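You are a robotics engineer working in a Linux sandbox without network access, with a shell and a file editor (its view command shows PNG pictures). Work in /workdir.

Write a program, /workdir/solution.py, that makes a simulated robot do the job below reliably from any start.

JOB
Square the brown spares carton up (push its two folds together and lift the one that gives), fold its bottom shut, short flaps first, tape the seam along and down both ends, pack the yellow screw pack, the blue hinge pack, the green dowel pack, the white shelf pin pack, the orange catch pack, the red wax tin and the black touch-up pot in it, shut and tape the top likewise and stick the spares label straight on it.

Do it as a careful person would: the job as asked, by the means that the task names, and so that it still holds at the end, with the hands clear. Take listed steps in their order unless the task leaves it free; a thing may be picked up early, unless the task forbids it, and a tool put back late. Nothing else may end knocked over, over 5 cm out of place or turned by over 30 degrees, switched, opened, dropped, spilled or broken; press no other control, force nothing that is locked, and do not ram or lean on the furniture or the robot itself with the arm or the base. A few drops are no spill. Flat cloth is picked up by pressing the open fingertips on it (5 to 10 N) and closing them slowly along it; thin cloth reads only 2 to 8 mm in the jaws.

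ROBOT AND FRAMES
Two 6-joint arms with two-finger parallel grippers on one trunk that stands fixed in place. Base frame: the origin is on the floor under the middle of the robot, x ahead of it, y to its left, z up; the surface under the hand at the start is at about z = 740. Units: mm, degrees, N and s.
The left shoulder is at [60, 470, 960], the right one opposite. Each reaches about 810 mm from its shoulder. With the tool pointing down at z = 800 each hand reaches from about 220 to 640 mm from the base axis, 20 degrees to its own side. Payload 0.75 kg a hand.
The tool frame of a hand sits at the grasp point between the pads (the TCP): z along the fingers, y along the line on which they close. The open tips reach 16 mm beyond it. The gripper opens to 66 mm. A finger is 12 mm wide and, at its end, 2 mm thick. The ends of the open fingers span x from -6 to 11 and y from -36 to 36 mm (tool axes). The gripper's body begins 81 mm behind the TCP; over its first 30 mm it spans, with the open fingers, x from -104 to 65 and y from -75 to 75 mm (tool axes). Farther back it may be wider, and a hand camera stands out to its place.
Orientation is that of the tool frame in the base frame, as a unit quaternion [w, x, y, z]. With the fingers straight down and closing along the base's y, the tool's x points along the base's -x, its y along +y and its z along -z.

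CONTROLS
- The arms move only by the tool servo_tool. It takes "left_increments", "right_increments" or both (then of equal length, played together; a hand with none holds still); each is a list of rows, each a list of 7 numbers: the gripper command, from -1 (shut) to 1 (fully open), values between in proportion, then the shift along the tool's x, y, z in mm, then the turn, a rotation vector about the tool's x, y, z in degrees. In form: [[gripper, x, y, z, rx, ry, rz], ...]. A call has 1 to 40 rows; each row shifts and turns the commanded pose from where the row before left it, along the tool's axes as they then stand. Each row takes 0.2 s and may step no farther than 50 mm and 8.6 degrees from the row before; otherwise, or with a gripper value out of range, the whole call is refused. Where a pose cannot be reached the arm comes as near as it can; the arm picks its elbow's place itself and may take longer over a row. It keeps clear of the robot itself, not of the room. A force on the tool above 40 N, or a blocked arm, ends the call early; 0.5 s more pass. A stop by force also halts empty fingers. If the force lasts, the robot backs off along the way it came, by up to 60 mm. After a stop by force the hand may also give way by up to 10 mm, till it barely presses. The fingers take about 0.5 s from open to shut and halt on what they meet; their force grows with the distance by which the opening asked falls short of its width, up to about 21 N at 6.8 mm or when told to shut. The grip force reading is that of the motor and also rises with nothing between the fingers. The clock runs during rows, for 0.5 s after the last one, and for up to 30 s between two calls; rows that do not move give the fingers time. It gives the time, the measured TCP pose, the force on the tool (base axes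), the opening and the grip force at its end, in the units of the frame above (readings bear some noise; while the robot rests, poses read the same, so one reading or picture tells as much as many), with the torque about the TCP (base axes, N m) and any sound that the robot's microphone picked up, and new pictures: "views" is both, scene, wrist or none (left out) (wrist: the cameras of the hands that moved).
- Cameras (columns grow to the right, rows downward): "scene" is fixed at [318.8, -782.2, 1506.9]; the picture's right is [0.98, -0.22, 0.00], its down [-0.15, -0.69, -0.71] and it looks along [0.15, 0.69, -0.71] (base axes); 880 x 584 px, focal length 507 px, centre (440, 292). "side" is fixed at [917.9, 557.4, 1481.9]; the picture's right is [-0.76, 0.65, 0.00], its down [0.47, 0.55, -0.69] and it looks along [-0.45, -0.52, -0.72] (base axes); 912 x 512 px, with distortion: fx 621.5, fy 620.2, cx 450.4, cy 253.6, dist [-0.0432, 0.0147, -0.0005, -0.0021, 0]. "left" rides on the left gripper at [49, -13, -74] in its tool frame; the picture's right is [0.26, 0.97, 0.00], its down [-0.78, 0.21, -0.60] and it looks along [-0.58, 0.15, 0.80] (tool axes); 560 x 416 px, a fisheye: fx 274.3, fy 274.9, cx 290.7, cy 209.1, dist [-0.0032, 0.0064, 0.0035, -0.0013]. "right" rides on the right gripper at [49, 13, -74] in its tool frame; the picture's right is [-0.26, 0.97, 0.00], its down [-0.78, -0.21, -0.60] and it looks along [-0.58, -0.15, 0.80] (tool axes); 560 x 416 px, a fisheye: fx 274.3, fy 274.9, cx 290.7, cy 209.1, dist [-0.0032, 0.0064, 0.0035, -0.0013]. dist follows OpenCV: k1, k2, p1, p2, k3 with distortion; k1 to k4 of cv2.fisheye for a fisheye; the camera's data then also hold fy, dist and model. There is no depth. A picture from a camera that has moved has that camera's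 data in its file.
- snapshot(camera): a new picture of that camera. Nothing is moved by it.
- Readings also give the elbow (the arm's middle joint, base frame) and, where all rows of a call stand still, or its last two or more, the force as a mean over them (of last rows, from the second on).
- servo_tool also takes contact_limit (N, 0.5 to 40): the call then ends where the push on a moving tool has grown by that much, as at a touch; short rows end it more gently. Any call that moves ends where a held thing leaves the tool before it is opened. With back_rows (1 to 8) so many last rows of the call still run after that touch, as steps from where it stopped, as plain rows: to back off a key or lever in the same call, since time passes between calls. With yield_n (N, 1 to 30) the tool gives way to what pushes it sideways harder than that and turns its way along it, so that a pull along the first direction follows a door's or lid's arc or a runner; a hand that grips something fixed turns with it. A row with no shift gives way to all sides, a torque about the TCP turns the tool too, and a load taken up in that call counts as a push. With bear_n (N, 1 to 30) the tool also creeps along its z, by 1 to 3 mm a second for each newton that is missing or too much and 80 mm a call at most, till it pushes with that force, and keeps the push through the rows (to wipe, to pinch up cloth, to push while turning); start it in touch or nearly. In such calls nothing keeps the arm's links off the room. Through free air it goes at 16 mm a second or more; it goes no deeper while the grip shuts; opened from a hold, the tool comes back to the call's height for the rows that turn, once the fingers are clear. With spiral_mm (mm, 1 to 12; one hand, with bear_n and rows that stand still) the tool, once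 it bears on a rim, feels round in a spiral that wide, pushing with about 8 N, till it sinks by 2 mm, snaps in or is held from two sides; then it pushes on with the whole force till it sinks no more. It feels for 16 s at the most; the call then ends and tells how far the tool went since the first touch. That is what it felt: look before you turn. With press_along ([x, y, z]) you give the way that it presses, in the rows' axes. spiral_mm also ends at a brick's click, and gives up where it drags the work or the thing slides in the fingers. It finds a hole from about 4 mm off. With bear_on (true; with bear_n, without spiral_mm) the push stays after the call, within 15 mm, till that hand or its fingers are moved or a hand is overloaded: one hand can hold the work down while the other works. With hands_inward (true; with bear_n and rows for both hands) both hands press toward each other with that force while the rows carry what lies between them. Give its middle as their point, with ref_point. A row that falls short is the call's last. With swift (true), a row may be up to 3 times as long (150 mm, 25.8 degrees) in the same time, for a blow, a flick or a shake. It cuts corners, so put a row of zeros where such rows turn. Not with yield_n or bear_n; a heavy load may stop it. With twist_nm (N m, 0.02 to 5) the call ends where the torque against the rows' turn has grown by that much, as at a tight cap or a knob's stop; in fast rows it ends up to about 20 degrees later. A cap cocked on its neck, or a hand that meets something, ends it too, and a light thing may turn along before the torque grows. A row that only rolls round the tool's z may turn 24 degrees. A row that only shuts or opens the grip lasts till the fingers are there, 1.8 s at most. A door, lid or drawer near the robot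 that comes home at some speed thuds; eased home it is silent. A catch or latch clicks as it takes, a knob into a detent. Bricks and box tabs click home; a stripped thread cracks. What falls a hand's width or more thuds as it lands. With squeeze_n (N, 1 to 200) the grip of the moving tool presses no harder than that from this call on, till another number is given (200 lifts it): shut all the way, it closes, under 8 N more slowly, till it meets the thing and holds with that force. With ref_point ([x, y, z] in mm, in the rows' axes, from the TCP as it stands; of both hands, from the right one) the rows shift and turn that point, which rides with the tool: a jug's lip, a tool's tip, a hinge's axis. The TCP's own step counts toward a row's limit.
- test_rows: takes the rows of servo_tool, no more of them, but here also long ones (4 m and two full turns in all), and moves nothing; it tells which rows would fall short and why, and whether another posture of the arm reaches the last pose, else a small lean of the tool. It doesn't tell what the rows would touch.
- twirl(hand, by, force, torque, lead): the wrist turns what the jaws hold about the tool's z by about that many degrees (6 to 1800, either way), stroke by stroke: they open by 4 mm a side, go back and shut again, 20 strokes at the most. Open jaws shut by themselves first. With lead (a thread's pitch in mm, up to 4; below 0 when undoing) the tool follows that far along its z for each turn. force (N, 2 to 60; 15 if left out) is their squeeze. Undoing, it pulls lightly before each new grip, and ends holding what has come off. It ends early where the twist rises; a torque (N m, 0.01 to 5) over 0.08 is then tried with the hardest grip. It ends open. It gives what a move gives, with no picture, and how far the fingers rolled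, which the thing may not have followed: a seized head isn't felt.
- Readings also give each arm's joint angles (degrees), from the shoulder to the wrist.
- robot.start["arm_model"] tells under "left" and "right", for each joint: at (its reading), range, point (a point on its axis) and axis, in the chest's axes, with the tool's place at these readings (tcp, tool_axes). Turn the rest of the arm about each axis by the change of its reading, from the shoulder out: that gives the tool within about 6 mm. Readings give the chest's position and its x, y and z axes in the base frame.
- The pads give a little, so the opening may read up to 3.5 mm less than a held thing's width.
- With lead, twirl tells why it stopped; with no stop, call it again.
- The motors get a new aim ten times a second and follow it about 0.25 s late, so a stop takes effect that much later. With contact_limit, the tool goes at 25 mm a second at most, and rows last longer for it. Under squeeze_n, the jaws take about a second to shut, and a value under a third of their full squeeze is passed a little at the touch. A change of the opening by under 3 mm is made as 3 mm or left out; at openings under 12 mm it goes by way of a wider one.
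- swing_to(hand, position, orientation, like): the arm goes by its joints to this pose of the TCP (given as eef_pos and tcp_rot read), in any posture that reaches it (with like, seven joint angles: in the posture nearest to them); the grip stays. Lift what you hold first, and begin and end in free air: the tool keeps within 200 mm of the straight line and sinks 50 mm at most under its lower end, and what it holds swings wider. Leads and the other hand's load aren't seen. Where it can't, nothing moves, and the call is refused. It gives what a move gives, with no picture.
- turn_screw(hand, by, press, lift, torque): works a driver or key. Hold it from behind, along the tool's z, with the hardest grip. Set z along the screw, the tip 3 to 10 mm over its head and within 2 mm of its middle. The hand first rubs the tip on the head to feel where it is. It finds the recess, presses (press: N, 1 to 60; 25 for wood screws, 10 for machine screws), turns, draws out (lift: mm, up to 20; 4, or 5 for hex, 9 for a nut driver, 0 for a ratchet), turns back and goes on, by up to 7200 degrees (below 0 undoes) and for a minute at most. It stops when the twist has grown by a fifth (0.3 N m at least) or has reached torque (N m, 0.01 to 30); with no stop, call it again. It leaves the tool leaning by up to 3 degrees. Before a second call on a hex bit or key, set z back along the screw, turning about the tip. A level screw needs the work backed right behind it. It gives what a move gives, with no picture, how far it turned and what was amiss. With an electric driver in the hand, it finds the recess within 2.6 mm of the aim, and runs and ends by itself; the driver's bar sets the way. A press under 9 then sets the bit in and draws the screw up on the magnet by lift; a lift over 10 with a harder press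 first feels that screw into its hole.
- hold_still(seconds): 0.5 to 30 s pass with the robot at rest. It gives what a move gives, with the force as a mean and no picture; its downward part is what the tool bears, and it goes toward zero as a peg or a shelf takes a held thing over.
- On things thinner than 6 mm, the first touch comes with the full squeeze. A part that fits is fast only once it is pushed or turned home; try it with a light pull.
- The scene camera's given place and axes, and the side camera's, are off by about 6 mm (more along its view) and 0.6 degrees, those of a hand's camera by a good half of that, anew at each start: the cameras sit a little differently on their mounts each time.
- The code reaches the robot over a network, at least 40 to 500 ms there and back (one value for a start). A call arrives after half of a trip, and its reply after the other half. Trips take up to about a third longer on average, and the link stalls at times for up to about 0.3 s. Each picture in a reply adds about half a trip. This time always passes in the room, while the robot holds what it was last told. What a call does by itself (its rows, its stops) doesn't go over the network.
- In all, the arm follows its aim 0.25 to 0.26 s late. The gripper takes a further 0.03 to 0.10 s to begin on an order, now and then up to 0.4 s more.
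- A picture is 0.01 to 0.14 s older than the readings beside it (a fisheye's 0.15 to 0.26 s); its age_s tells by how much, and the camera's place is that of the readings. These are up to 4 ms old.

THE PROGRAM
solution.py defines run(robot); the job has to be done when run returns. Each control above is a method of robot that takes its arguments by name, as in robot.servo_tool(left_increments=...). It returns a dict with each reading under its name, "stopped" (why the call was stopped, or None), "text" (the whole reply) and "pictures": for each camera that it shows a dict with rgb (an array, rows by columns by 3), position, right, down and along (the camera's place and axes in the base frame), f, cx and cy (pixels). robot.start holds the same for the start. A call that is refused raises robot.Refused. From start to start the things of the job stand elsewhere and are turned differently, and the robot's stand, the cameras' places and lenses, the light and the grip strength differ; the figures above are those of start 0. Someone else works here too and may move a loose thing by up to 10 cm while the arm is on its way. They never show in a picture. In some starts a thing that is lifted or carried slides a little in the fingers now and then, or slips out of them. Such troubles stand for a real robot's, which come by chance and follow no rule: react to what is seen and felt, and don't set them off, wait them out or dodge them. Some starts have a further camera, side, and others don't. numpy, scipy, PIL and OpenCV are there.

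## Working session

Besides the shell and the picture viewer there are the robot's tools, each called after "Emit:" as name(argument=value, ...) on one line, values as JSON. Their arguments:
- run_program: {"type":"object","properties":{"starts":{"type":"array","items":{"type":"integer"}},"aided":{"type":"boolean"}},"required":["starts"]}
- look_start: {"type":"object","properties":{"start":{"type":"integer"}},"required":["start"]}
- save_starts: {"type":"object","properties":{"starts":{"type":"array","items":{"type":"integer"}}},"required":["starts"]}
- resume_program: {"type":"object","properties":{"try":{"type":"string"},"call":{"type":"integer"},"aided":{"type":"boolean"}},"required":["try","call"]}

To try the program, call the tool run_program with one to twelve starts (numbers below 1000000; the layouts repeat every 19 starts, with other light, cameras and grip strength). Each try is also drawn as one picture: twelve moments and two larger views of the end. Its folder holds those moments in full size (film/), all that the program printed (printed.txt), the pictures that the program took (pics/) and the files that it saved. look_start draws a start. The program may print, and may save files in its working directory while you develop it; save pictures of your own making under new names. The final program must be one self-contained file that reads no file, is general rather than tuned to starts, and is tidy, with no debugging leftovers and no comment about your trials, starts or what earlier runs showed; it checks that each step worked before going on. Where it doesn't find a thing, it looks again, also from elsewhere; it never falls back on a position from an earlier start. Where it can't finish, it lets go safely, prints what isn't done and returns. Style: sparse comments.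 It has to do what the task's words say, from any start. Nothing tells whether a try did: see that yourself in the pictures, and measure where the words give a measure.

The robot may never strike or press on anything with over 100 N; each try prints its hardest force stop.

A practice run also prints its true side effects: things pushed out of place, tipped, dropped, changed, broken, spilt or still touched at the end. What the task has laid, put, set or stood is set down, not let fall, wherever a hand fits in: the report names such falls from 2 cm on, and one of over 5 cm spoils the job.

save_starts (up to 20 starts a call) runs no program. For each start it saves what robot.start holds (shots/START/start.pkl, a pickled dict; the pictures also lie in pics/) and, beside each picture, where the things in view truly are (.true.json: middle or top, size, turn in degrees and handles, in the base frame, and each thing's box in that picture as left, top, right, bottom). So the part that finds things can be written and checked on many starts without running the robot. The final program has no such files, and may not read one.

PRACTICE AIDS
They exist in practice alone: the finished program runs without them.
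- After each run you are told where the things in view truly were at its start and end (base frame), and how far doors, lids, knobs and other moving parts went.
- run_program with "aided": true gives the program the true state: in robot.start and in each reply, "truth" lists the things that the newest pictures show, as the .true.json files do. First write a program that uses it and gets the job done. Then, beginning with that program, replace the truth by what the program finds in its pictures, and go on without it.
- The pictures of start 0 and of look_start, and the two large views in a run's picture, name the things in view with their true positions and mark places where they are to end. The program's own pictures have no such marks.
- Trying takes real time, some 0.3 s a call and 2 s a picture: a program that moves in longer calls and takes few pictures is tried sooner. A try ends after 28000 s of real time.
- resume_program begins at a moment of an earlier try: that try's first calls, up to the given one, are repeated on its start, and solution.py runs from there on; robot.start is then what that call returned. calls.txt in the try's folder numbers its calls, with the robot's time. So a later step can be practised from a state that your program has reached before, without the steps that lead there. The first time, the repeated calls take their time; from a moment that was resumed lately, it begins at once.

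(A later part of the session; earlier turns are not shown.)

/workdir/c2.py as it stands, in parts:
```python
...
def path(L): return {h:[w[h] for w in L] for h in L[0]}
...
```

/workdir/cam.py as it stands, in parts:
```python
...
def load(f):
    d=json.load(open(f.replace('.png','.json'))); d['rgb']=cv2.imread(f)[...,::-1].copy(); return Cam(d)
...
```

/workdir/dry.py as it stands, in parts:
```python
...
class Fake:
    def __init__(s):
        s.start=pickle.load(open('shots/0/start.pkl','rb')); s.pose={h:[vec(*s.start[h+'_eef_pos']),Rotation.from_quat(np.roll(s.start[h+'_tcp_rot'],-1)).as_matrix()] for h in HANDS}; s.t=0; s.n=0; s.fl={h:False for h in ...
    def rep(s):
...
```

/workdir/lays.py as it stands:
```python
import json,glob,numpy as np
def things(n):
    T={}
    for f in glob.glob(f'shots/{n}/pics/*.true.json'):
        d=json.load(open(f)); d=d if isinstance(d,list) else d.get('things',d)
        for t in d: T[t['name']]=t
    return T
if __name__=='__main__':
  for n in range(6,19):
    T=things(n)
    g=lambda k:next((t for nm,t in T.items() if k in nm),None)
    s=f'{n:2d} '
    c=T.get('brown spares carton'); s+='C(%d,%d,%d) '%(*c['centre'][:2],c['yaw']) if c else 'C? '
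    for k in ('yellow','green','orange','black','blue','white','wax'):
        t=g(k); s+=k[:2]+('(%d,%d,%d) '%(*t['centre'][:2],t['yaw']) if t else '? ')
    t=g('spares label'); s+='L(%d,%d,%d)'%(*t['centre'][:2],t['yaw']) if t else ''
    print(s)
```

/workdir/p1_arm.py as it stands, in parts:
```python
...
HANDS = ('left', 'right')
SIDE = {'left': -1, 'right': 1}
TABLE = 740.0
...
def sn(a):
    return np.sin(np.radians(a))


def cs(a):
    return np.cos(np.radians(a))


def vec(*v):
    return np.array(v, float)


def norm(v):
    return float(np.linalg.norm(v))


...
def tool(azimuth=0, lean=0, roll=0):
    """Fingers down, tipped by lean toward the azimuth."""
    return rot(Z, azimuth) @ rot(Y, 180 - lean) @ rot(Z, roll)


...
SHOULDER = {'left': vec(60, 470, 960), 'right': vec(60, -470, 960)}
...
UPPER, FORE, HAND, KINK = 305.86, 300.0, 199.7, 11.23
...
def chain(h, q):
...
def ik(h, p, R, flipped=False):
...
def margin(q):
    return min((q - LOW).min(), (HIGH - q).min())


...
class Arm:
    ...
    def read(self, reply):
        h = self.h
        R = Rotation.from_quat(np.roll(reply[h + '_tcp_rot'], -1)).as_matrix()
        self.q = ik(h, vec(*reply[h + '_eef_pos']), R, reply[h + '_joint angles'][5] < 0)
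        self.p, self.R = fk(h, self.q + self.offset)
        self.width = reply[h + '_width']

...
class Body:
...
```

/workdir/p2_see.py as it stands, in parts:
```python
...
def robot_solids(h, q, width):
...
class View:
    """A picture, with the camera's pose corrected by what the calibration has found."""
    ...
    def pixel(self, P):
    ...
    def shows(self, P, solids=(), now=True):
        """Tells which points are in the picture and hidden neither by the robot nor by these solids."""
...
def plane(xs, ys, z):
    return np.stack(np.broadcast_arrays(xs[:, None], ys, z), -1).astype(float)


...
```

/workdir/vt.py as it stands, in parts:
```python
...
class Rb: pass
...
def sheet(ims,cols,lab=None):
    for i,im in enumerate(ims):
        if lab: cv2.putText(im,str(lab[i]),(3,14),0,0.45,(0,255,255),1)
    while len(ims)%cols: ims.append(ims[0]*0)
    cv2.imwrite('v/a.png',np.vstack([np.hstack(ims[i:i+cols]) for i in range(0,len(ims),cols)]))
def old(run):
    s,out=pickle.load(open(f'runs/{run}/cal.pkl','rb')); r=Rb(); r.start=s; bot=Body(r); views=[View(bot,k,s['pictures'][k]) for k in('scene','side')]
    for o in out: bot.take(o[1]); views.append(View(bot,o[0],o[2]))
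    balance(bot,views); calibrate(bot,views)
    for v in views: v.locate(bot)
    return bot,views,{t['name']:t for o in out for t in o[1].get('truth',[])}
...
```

```bash
cd /workdir; cat > design.py <<'EOF'
exec(open('vt.py').read())
rng=np.random.default_rng(int(sys.argv[1])); N=int(sys.argv[2])
S=pickle.load(open('shots/0/start.pkl','rb')); r=Rb(); r.start=S; bot=Body(r)
CAM={}
for h in HANDS:
    v=View(bot,h,S['pictures'][h]); a=bot.arm[h]; CAM[h]=(v,a.R.T@(v.p-a.p),a.R.T@v.R)
HP=np.array([(0,36,16),(0,-36,16)]+[(x,y,z) for x in(-20,20) for y in(-75,75) for z in(-70,-97)]+[(62,y,z) for y in(-25,25) for z in(-66,-88)]+[(-110,y,z) for y in(-21,21) for z in(-95,-132)]+[(42*cs(a),42*sn(a),z) for a in range(0,360,90) for z in(-110,-235)],float)
L=plane(np.arange(290,720,40.),np.arange(-620,561,40.),TABLE).reshape(-1,3); L+=rng.normal(0,8,L.shape)*(1,1,0)
def pose(h,k):
    s=-SIDE[h]; return vec(k[0],k[1]*s,k[2]),tool(k[3]*s,k[4],k[5]*s)
def cand():
    k=vec(rng.integers(26,58)*10,rng.integers(-15,52)*10,rng.integers(90,112)*10,rng.integers(-12,7)*10,rng.integers(0,13)*5,rng.integers(-15,16)*10)
    out=[]
    for h in HANDS:
        p,R=pose(h,k); P=p+HP@R.T
        if norm(p-HAND*R[:,2]-SHOULDER[h])>585 or P[:,2].min()<885 or P[:,0].max()>630 or P[:,0].min()<170: return
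        q=ik(h,p,R)
        if margin(q)<12 or q[4]<22 or abs(q[3])>110 or abs(q[5])>140 or q[2]>135: return
        v,cp,cR=CAM[h]; v.p,v.R=p+R@cp,R@cR; v.solids=robot_solids(h,q,66)
        d=np.linalg.norm(L-v.p,axis=1); seen=v.shows(L)&(d<1.9*(v.p[2]-TABLE))
        if seen.sum()<35: return
        ray=(L-v.p)/d[:,None]; w=(seen*274/1.5*np.minimum(1,330/d))[:,None,None]
        B=w*(np.eye(3)-ray[:,:,None]*ray[:,None])/d[:,None,None]; A=np.concatenate([-B,w*np.cross(np.eye(3),ray[:,None])],2)
        _,_,axes,points=chain(h,q); M=np.zeros((6,24)); i=HANDS.index(h)
        M[:,6*i:6*i+6]=np.radians(np.c_[np.cross(axes,v.p-points),axes].T); M[:3,12+6*i:15+6*i]=v.R; M[3:,15+6*i:18+6*i]=np.radians(v.R)
        out.append((np.einsum('nki,nkj->ij',A,A),np.einsum('nki,nkj->nij',A,B),np.einsum('nki,nkj->nij',B,B),M))
    return k,out
C=[]
while len(C)<500:
    c=cand()
    if c: C.append(c)
JOB=[]
for h,p,R in (('left',vec(360,25,750),tool(0,46)),('right',vec(450,-240,750),tool(90,14)),('left',vec(450,300,780),tool(-90,25)),('left',vec(360,-25,780),tool(-90,25)),('right',vec(350,-385,778),tool(0,6,180)),('right',vec(430,-280,1000),tool(-119,-19,180)),('right',vec(400,-500,824),tool(0,60,90)),('left',vec(360,130,830),tool(0,75)),('right',vec(360,-130,830),tool(0,75))):
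    q=ik(h,p,R); _,_,axes,points=chain(h,q); M=np.zeros((3,24)); i=HANDS.index(h); M[:,6*i:6*i+6]=np.radians(np.cross(axes,p-points).T); JOB.append(M)
JOB=np.array(JOB); PR=np.diag(np.r_[[2,.7,.7,4,4,4]*2,[2.7,2.7,5,.33,.33,.33]*2]**-2.); EX=np.diag(vec(.5,.5,.5,*np.radians([.08]*3))**-2)
def cost(sel,full=False):
    V=[o for i in sel for o in C[i][1]]; n=len(V)
    Hll=sum(o[2] for o in V)+np.diag([1e-6,1e-6,1/100]); W=np.concatenate([o[1] for o in V],1)
    K=np.linalg.cholesky(np.linalg.inv(Hll)); U=(W@K).transpose(1,0,2).reshape(6*n,-1); H=-U@U.T
    for j,o in enumerate(V): H[6*j:6*j+6,6*j:6*j+6]+=o[0]
    E=np.kron(np.eye(n),EX); H=E-E@np.linalg.solve(H+E,E); M=np.vstack([o[3] for o in V]); cov=np.linalg.inv(M.T@H@M+PR)
    var=np.einsum('nij,jk,nik->ni',JOB,cov,JOB)
    if full: print(np.sqrt(var).round(2).tolist(),np.sqrt(np.diag(cov)).round(2).tolist())
    return np.sqrt(var.sum(1).mean())
sel=list(rng.choice(len(C),N)); print('random',cost(sel,True))
for it in range(2):
    for j in range(N):
        sel[j]=min(range(len(C)),key=lambda i:9 if i in sel[:j]+sel[j+1:] else cost(sel[:j]+[i]+sel[j+1:]))
    print(cost(sel))
cost(sel,True)
for i in sorted(sel,key=lambda i:-C[i][0][1]): print(C[i][0].astype(int).tolist(),ik('left',*pose('left',C[i][0])).round())
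EOF
export OMP_NUM_THREADS=1; (timeout 500 python design.py 1 10 > v/d1.txt &  timeout 500 python design.py 2 10 > v/d2.txt; wait); cat v/d1.txt v/d2.txt
```

```text
[[0.84, 0.93, 0.86], [0.72, 0.84, 0.75], [0.77, 0.76, 0.67], [0.85, 0.83, 0.95], [0.87, 0.64, 0.49], [0.71, 0.79, 0.64], [1.08, 0.6, 0.57], [0.64, 0.99, 0.71], [0.65, 0.97, 0.71]] [0.1, 0.16, 0.18, 0.07, 0.11, 0.34, 0.1, 0.15, 0.18, 0.07, 0.11, 0.34, 0.76, 0.64, 0.79, 0.11, 0.21, 0.27, 0.74, 0.63, 0.78, 0.11, 0.21, 0.27]
random 1.3585561053348398
0.8506824164150112
0.8189630972522349
[[0.46, 0.5, 0.6], [0.41, 0.44, 0.52], [0.45, 0.4, 0.48], [0.48, 0.43, 0.65], [0.5, 0.34, 0.33], [0.46, 0.41, 0.4], [0.62, 0.4, 0.41], [0.36, 0.56, 0.52], [0.36, 0.55, 0.52]] [0.05, 0.11, 0.11, 0.06, 0.07, 0.34, 0.06, 0.1, 0.11, 0.06, 0.07, 0.34, 0.78, 0.7, 0.62, 0.11, 0.21, 0.27, 0.76, 0.68, 0.6, 0.11, 0.21, 0.27]
[290, 500, 1080, -60, 40, -120] [ 40. -27. 121. -39.  93. -19.]
[480, 480, 960, -110, 50, -100] [ 18.  32.  76. -39. 104.  29.]
[320, 390, 1050, -50, 40, 20] [  6. -34. 132. -37.  63.  87.]
[280, 230, 940, 40, 10, 130] [-54.  -1. 116.  11.  66.  32.]
[510, 190, 940, 60, 30, 70] [-42.  42.  54.  29.  91. -34.]
[260, 70, 1000, -80, 60, -110] [-53.  -5. 128. -91.  23.  -5.]
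[490, 70, 930, -110, 30, 150] [ -33.   46.   48.  -30.   80. -129.]
[550, -20, 920, -40, 40, -30] [-46.  50.  47.   6.  43. -39.]
[380, -50, 970, -20, 55, 110] [-70.  32.  77.  60.  47.  26.]
[340, -140, 970, -110, 55, -90] [-54.  50.  45. -52.  60. -17.]
[[1.13, 1.12, 1.35], [0.97, 0.92, 1.07], [1.05, 0.88, 1.02], [1.08, 0.92, 1.36], [1.19, 0.68, 0.7], [0.93, 0.8, 0.98], [1.77, 0.91, 1.03], [0.9, 1.39, 1.21], [0.89, 1.34, 1.18]] [0.13, 0.21, 0.28, 0.09, 0.18, 0.35, 0.13, 0.21, 0.27, 0.09, 0.17, 0.35, 0.88, 1.11, 0.9, 0.13, 0.21, 0.27, 0.83, 1.06, 0.87, 0.12, 0.21, 0.27]
random 1.8893584088756767
0.8238036259656759
0.817953365572423
[[0.47, 0.48, 0.6], [0.43, 0.43, 0.53], [0.47, 0.4, 0.48], [0.49, 0.42, 0.65], [0.53, 0.33, 0.33], [0.5, 0.4, 0.38], [0.65, 0.38, 0.38], [0.37, 0.55, 0.5], [0.37, 0.54, 0.5]] [0.05, 0.11, 0.12, 0.05, 0.06, 0.34, 0.06, 0.11, 0.12, 0.04, 0.06, 0.34, 0.71, 0.61, 0.55, 0.1, 0.21, 0.27, 0.69, 0.6, 0.54, 0.09, 0.21, 0.27]
[410, 510, 960, -40, 35, 0] [ 23.  -7. 125. -40.  52.  86.]
[570, 480, 1030, -60, 25, 150] [  10.   24.   66.  -24.   82. -138.]
[340, 320, 990, -10, 35, -40] [-38. -24. 135.  24.  41. -82.]
[480, 220, 960, -110, 60, -100] [-10.  33.  81. -59.  86.  15.]
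[560, 200, 970, 50, 40, -40] [ -41.   46.   45.   40.   90. -131.]
[310, 120, 940, 60, 30, 80] [-65.  28.  79.  24.  92. -49.]
[410, 50, 920, 0, 60, -120] [-67.  31.  93.  74.  56. 127.]
[270, -10, 970, -90, 60, 150] [ -56.   13.  112.  -89.   29. -102.]
[390, -40, 920, -80, 25, 20] [-54.  39.  61. -13.  58.  51.]
[330, -120, 960, -70, 35, -70] [-64.  39.  56.  -4.  49. -63.]
```

```bash
cd /workdir; ls runs/059_start0 runs/060_start0 old; for r in 059 060; do echo "== $r"; f=$(ls runs/${r}_start0/*.py 2>/dev/null | head -1); [ -n "$f" ] && awk '/^def lab\(/,0' $f; done; cat runs/060_start0/printed.txt | cut -c1-200 | head -40
```

```text
old:
an1.py
an2.py
an3.py
an4.py
an5.py
an6.py
an7.py
c2.py
chk.py
core.py
dev.py
exp_label.py

runs/059_start0:
calls.txt
film
film.png
log.pkl
pics
printed.txt
solution.py

runs/060_start0:
calls.txt
film
film.png
log.pkl
pics
printed.txt
solution.py
== 059
def lab(bot,cams=('scene',)):
    for c in cams: now=truth(bot,c); t=now.get('spares label'); print('   ',c,t and {k:v for k,v in t.items() if k not in('name','box')})
    print('   tip',bot.right.p+16*bot.right.R[:,2],'w',bot.right.width,[h for h in bot.heard if h]); bot.heard=[]
def run(robot):
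    bot=begin(robot,'058','put2')
    L=Place([436,-502,0],824)
    bot.move('right',(L.at(-20,0,110),tool(0,5),1)); lab(bot,['right'])
    def pinch(P,x,z=0,grip=-1,pitch=30):
        R=frame(P.a*cs(pitch)-Z*sn(pitch),x=-P.b); return tip_at(P.at(x,0,z),R),R,grip
    bot.move('right',(L.at(-75,0,95),tool(0,15,90),0))
    bot.swing('right',ik('right',*pinch(L,-75,65)[:2],True)-bot.right.offset)
    bot.move('right',pinch(L,-75,6,0),step=15,settle=2); lab(bot,['right','side'])
    bot.move('right',pinch(L,-44,0,0),step=6,settle=2); lab(bot,['right','side']); mark(bot,'at')
    bot.jaws(['right'],-1); lab(bot,['right','side','scene'])
    bot.move('right',pinch(L,-46,10),step=4); lab(bot,['right','side','scene'])
    bot.move('right',pinch(L,-50,40),step=5); lab(bot,['right','side','scene'])
    bot.move('right',pinch(L,-50,65),step=10); lab(bot,['right','side','scene']); mark(bot,'label')
== 060
def lab(bot,B,cams=('scene','left')):
    t=None
    for c in cams: t=truth(bot,c).get('spares label',t)
    print('  ',t and ((vec(*t['centre'])-B.o)@B.R,t['yaw']-B.yaw,t['tilt'],vec(*t['foot_top_z'])-B.o[2]),'tip',(bot.right.p+16*bot.right.R[:,2]-B.o)@B.R,'w',bot.right.width,[h for h in bot.heard if h]); bot.heard=[]
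def run(robot):
    bot=begin(robot,'059','label')
    L=Place([436,-502,0],824); B=Place([348.6,-128.5,-24],RIM['top']); P=Place([*B.at(0,40,0)[:2],B.yaw],B.o[2]+2)
    def pinch(P,x,z=0,grip=-1,pitch=30,y=0):
        R=frame(P.a*cs(pitch)-Z*sn(pitch),x=-P.b); return tip_at(P.at(x,y,z),R),R,grip
    bot.move('left',(P.at(0,190,110),tool(B.yaw-90,30),-1))
    bot.move('right',pinch(L,-50,100,y=20),pinch(L,-50,120,y=120),pinch(P,-30,110,y=-200),pinch(P,-30,110),step=15,settle=1); lab(bot,P); mark(bot,'over')
    for x,z in ((-15,95),(-15,85),(-15,75),(-22,60),(-30,45),(-38,28),(-43,12),(-44,6)):
        bot.move('right',pinch(P,x,z),step=5,settle=1); lab(bot,P)
    mark(bot,'laid_label')
   (array([ 4.8,  4.3, 79. ]), -90.0, 44, array([ 42., 116.])) tip [-29.5   2.1 112.3] w 0.2 []
MARK over t=1207.5
   (array([19.4,  0.9, 60. ]), -90.0, 44, array([23., 97.])) tip [-14.5  -0.2  93.7] w 0.2 []
   (array([20.7,  0.4, 50. ]), -89.0, 44, array([13., 87.])) tip [-13.7  -0.7  83.3] w 0.2 []
   (array([20.2, -0.9, 39. ]), -90.0, 44, array([ 2., 76.])) tip [-13.3  -1.9  72.3] w 0.2 []
   (array([16.3,  0.6, 31. ]), -90.0, 35, array([ 0., 62.])) tip [-22.3  -1.   59. ] w 0.2 []
   (array([12.2, -0.1, 22. ]), -90.0, 23, array([ 0., 45.])) tip [-30.1  -1.6  41.2] w 0.2 []
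   (array([ 5.2,  3.4, 16. ]), -90.0, 16, array([-1., 32.])) tip [-38.9   1.2  28.6] w 0.2 []
   (array([4.3, 3. , 9. ]), -90.0, 1, array([-1., 18.])) tip [-40.8   1.5  15. ] w 0.2 []
   (array([3. , 3.5, 4. ]), -90.0, 1, array([-1.,  8.])) tip [-44.2   1.4   6.2] w 2.7 []
MARK laid_label t=1241.8
```

```bash
cd /workdir; for r in 041 046 051 053 055 058; do echo "== $r"; tail -1 runs/${r}_start0/calls.txt | cut -c1-100; stat -c '%w %y' runs/${r}_start0 | cut -c12-19,48-55; ls runs/${r}_start0/pics | wc -l; done; python - <<'EOF'
import pickle,numpy as np,sys
sys.path.insert(0,'.')
from lays import things
for n in range(19):
    s=pickle.load(open(f'shots/{n}/start.pkl','rb')); T=things(n); L=T.get('spares label'); c=T.get('brown spares carton')
    print(n,list(s['pictures']).count('side'),np.round(s['pictures']['scene']['position']),s['pictures']['scene']['f'].__round__(),np.round(s['left_eef_pos']),np.round(s['right_eef_pos']),c and (c['centre'][:2],c['yaw']),L and (L['centre'][:2],L['yaw']))
EOF
```

```text
== 041
81 224.2 s snapshot
17:10:5917:15:38
54
== 046
171 407.6 s snapshot
17:39:4917:44:25
88
== 051
228 551.9 s snapshot
18:27:5818:30:43
38
== 053
345 821.0 s snapshot
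18:35:3818:41:15
52
== 055
478 1144.0 s snapshot
19:00:4819:08:35
96
== 058
483 1152.9 s snapshot
19:25:4519:30:09
64
0 1 [ 319. -782. 1507.] 507 [ 387.  320. 1022.] [344. -72. 994.] ([405.0, 20.0], -95.0) ([436.0, -502.0], -90.0)
1 1 [1091. -149. 1641.] 651 [ 398.  376. 1005.] [350. -30. 956.] ([420.0, 28.0], -91.0) ([488.0, -485.0], -97.0)
2 1 [ 194.  730. 1357.] 684 [ 367.  301. 1032.] [ 283.  -56. 1049.] ([382.0, 31.0], -88.0) ([453.0, -473.0], -89.0)
3 1 [ 391. -748. 1654.] 519 [ 368.  281. 1031.] [345. -70. 981.] ([455.0, 18.0], -92.0) ([447.0, -498.0], -84.0)
4 1 [1001.  318. 1495.] 665 [ 372.  339. 1069.] [ 344.  -72. 1008.] ([391.0, 29.0], -86.0) ([448.0, -476.0], -82.0)
5 1 [ -11. 1367. 1758.] 802 [ 374.  323. 1020.] [351.   8. 955.] ([437.0, 70.0], -101.0) ([464.0, -508.0], -86.0)
6 1 [ 458. -806. 1497.] 534 [ 321.  270. 1066.] [350. -27. 955.] None ([465.0, -494.0], -93.0)
7 1 [ 312. -666. 1602.] 528 [ 335.  308. 1030.] [278. -77. 958.] ([485.0, 38.0], -90.0) ([561.0, -480.0], -88.0)
8 1 [   5.  810. 1729.] 802 [ 336.  250. 1077.] [343. -77. 981.] ([423.0, 41.0], -80.0) ([470.0, -481.0], -81.0)
9 1 [ 364. -847. 1576.] 522 [ 345.  236. 1070.] [ 349.  -40. 1011.] ([413.0, 23.0], -76.0) ([417.0, -545.0], -90.0)
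10 1 [ 411.  746. 1410.] 645 [ 356.  366. 1085.] [ 348.  -46. 1016.] ([442.0, 68.0], -91.0) ([510.0, -480.0], -90.0)
11 1 [ 475.  699. 1582.] 657 [ 336.  250. 1043.] [ 347.  -60. 1006.] ([460.0, 41.0], -88.0) ([508.0, -474.0], -90.0)
12 1 [ -77.  355. 1568.] 678 [ 352.  280. 1021.] [350. -13. 955.] ([458.0, 62.0], -92.0) ([530.0, -507.0], -81.0)
13 1 [  51.  582. 1593.] 691 [ 367.  331. 1045.] [350. -12. 955.] ([430.0, 26.0], -98.0) ([500.0, -492.0], -85.0)
14 1 [ -563. -1026.  1932.] 802 [415. 433. 990.] [ 349.  -43. 1017.] ([401.0, 42.0], -78.0) ([420.0, -474.0], -82.0)
15 1 [ 140. -722. 1492.] 568 [456. 323. 985.] [ 283.  -60. 1069.] ([419.0, 47.0], -92.0) ([506.0, -473.0], -81.0)
16 1 [ 937. -412. 1601.] 600 [ 390.  279. 1026.] [345. -71. 989.] ([416.0, 28.0], -87.0) ([435.0, -497.0], -100.0)
17 1 [  75.  339. 1665.] 574 [406. 411. 980.] [350. -16. 955.] ([403.0, 52.0], -87.0) ([435.0, -500.0], -97.0)
18 1 [ 188. -718. 1531.] 545 [ 352.  226. 1072.] [ 286.  -29. 1040.] ([451.0, 16.0], -85.0) ([496.0, -496.0], -86.0)
```

```bash
cd /workdir; for d in runs/013_start0 runs/013_start4; do stat -c '%w %y' $d | cut -c12-19,36-55; ls -l --time-style=full-iso $d | awk '{print $7,$9}' | cut -c1-8,19- | tr '\n' ' '; echo; ls $d/pics | wc -l; tail -1 $d/calls.txt; ls -lt --time-style=full-iso $d/pics | awk 'NR==2{print $7} END{print $7}'; done; ls -lt --time-style=full-iso runs/041_start0/pics | grep png | awk '{print substr($7,1,8),$9}' | tac | head -30 | tr '\n' ' '; head -32 runs/041_start0/calls.txt | cut -c1-60 | tr '\n' ';'
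```

```text
15:28:16 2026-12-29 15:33:07
  15:33:07 ba.pkl 15:31:49 cal.pkl 00:00:00 calls.txt 15:31:58 film 00:00:00 film.png 15:31:47 pics 15:28:16 printed.txt 15:28:16 solution.py 
136
67 272.0 s servo_tool
00:00:00.000000000
00:00:00.000000000
15:28:16 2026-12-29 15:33:40
  15:33:40 ba.pkl 15:31:42 cal.pkl 00:00:00 calls.txt 15:31:51 film 00:00:00 film.png 15:31:40 pics 15:28:16 printed.txt 15:28:16 solution.py 
136
67 259.7 s servo_tool
00:00:00.000000000
00:00:00.000000000
00:00:00 100_scene.png 00:00:00 099_scene.png 00:00:00 098_scene.png 00:00:00 089_scene.png 00:00:00 087_scene.png 00:00:00 084_scene.png 00:00:00 080_scene.png 00:00:00 072_scene.png 00:00:00 071_scene.png 00:00:00 070_scene.png 00:00:00 058_scene.png 00:00:00 057_scene.png 00:00:00 056_scene.png 00:00:00 046_scene.png 00:00:00 045_scene.png 00:00:00 044_scene.png 00:00:00 030_scene.png 00:00:00 029_scene.png 00:00:00 028_scene.png 00:00:00 013_scene.png 00:00:00 012_scene.png 00:00:00 011_scene.png 00:00:00 003_scene.png 00:00:00 000_side.png 00:00:00 000_scene.png 00:00:00 000_right.png 00:00:00 000_left.png 1 0.9 s swing_to;2 2.0 s swing_to;3 2.5 s snapshot;4 6.5 s servo_tool;5 7.8 s servo_tool;6 10.3 s servo_tool;7 15.9 s servo_tool;8 18.6 s servo_tool;9 18.9 s snapshot;10 19.5 s snapshot;11 20.1 s snapshot;12 23.9 s servo_tool;13 26.2 s servo_tool;14 27.6 s servo_tool;15 31.2 s servo_tool;16 39.3 s servo_tool;17 48.2 s servo_tool;18 64.2 s hold_still;19 71.1 s servo_tool;20 74.8 s servo_tool;21 75.1 s snapshot;22 75.7 s snapshot;23 76.2 s snapshot;24 82.0 s servo_tool;25 84.1 s servo_tool;26 85.5 s servo_tool;27 87.6 s servo_tool;28 89.7 s servo_tool;29 98.8 s servo_tool;30 100.7 s servo_tool;31 102.5 s servo_tool;32 104.6 s servo_tool;
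```

```bash
cd /workdir; python - <<'EOF'
exec(open('vt.py').read())
views,T=pickle.load(open('v/013_start0.pkl','rb'))
p=vec(760,60,870); vs=[v for v in views if v.shows(p[None])[0] and v.p[0]<650]
vs=sorted(vs,key=lambda v:norm(v.p-p)); ims=[]
for v in vs[:12:2]:
    u=v.pixel(p); s=2.2; ims.append(cv2.warpAffine(v.rgb[...,::-1].copy(),np.array([[s,0,250-s*u[0]],[0,s,220-s*u[1]]]),(500,440),flags=cv2.INTER_CUBIC))
sheet(ims,3)
EOF
```

```text
(no output)
```

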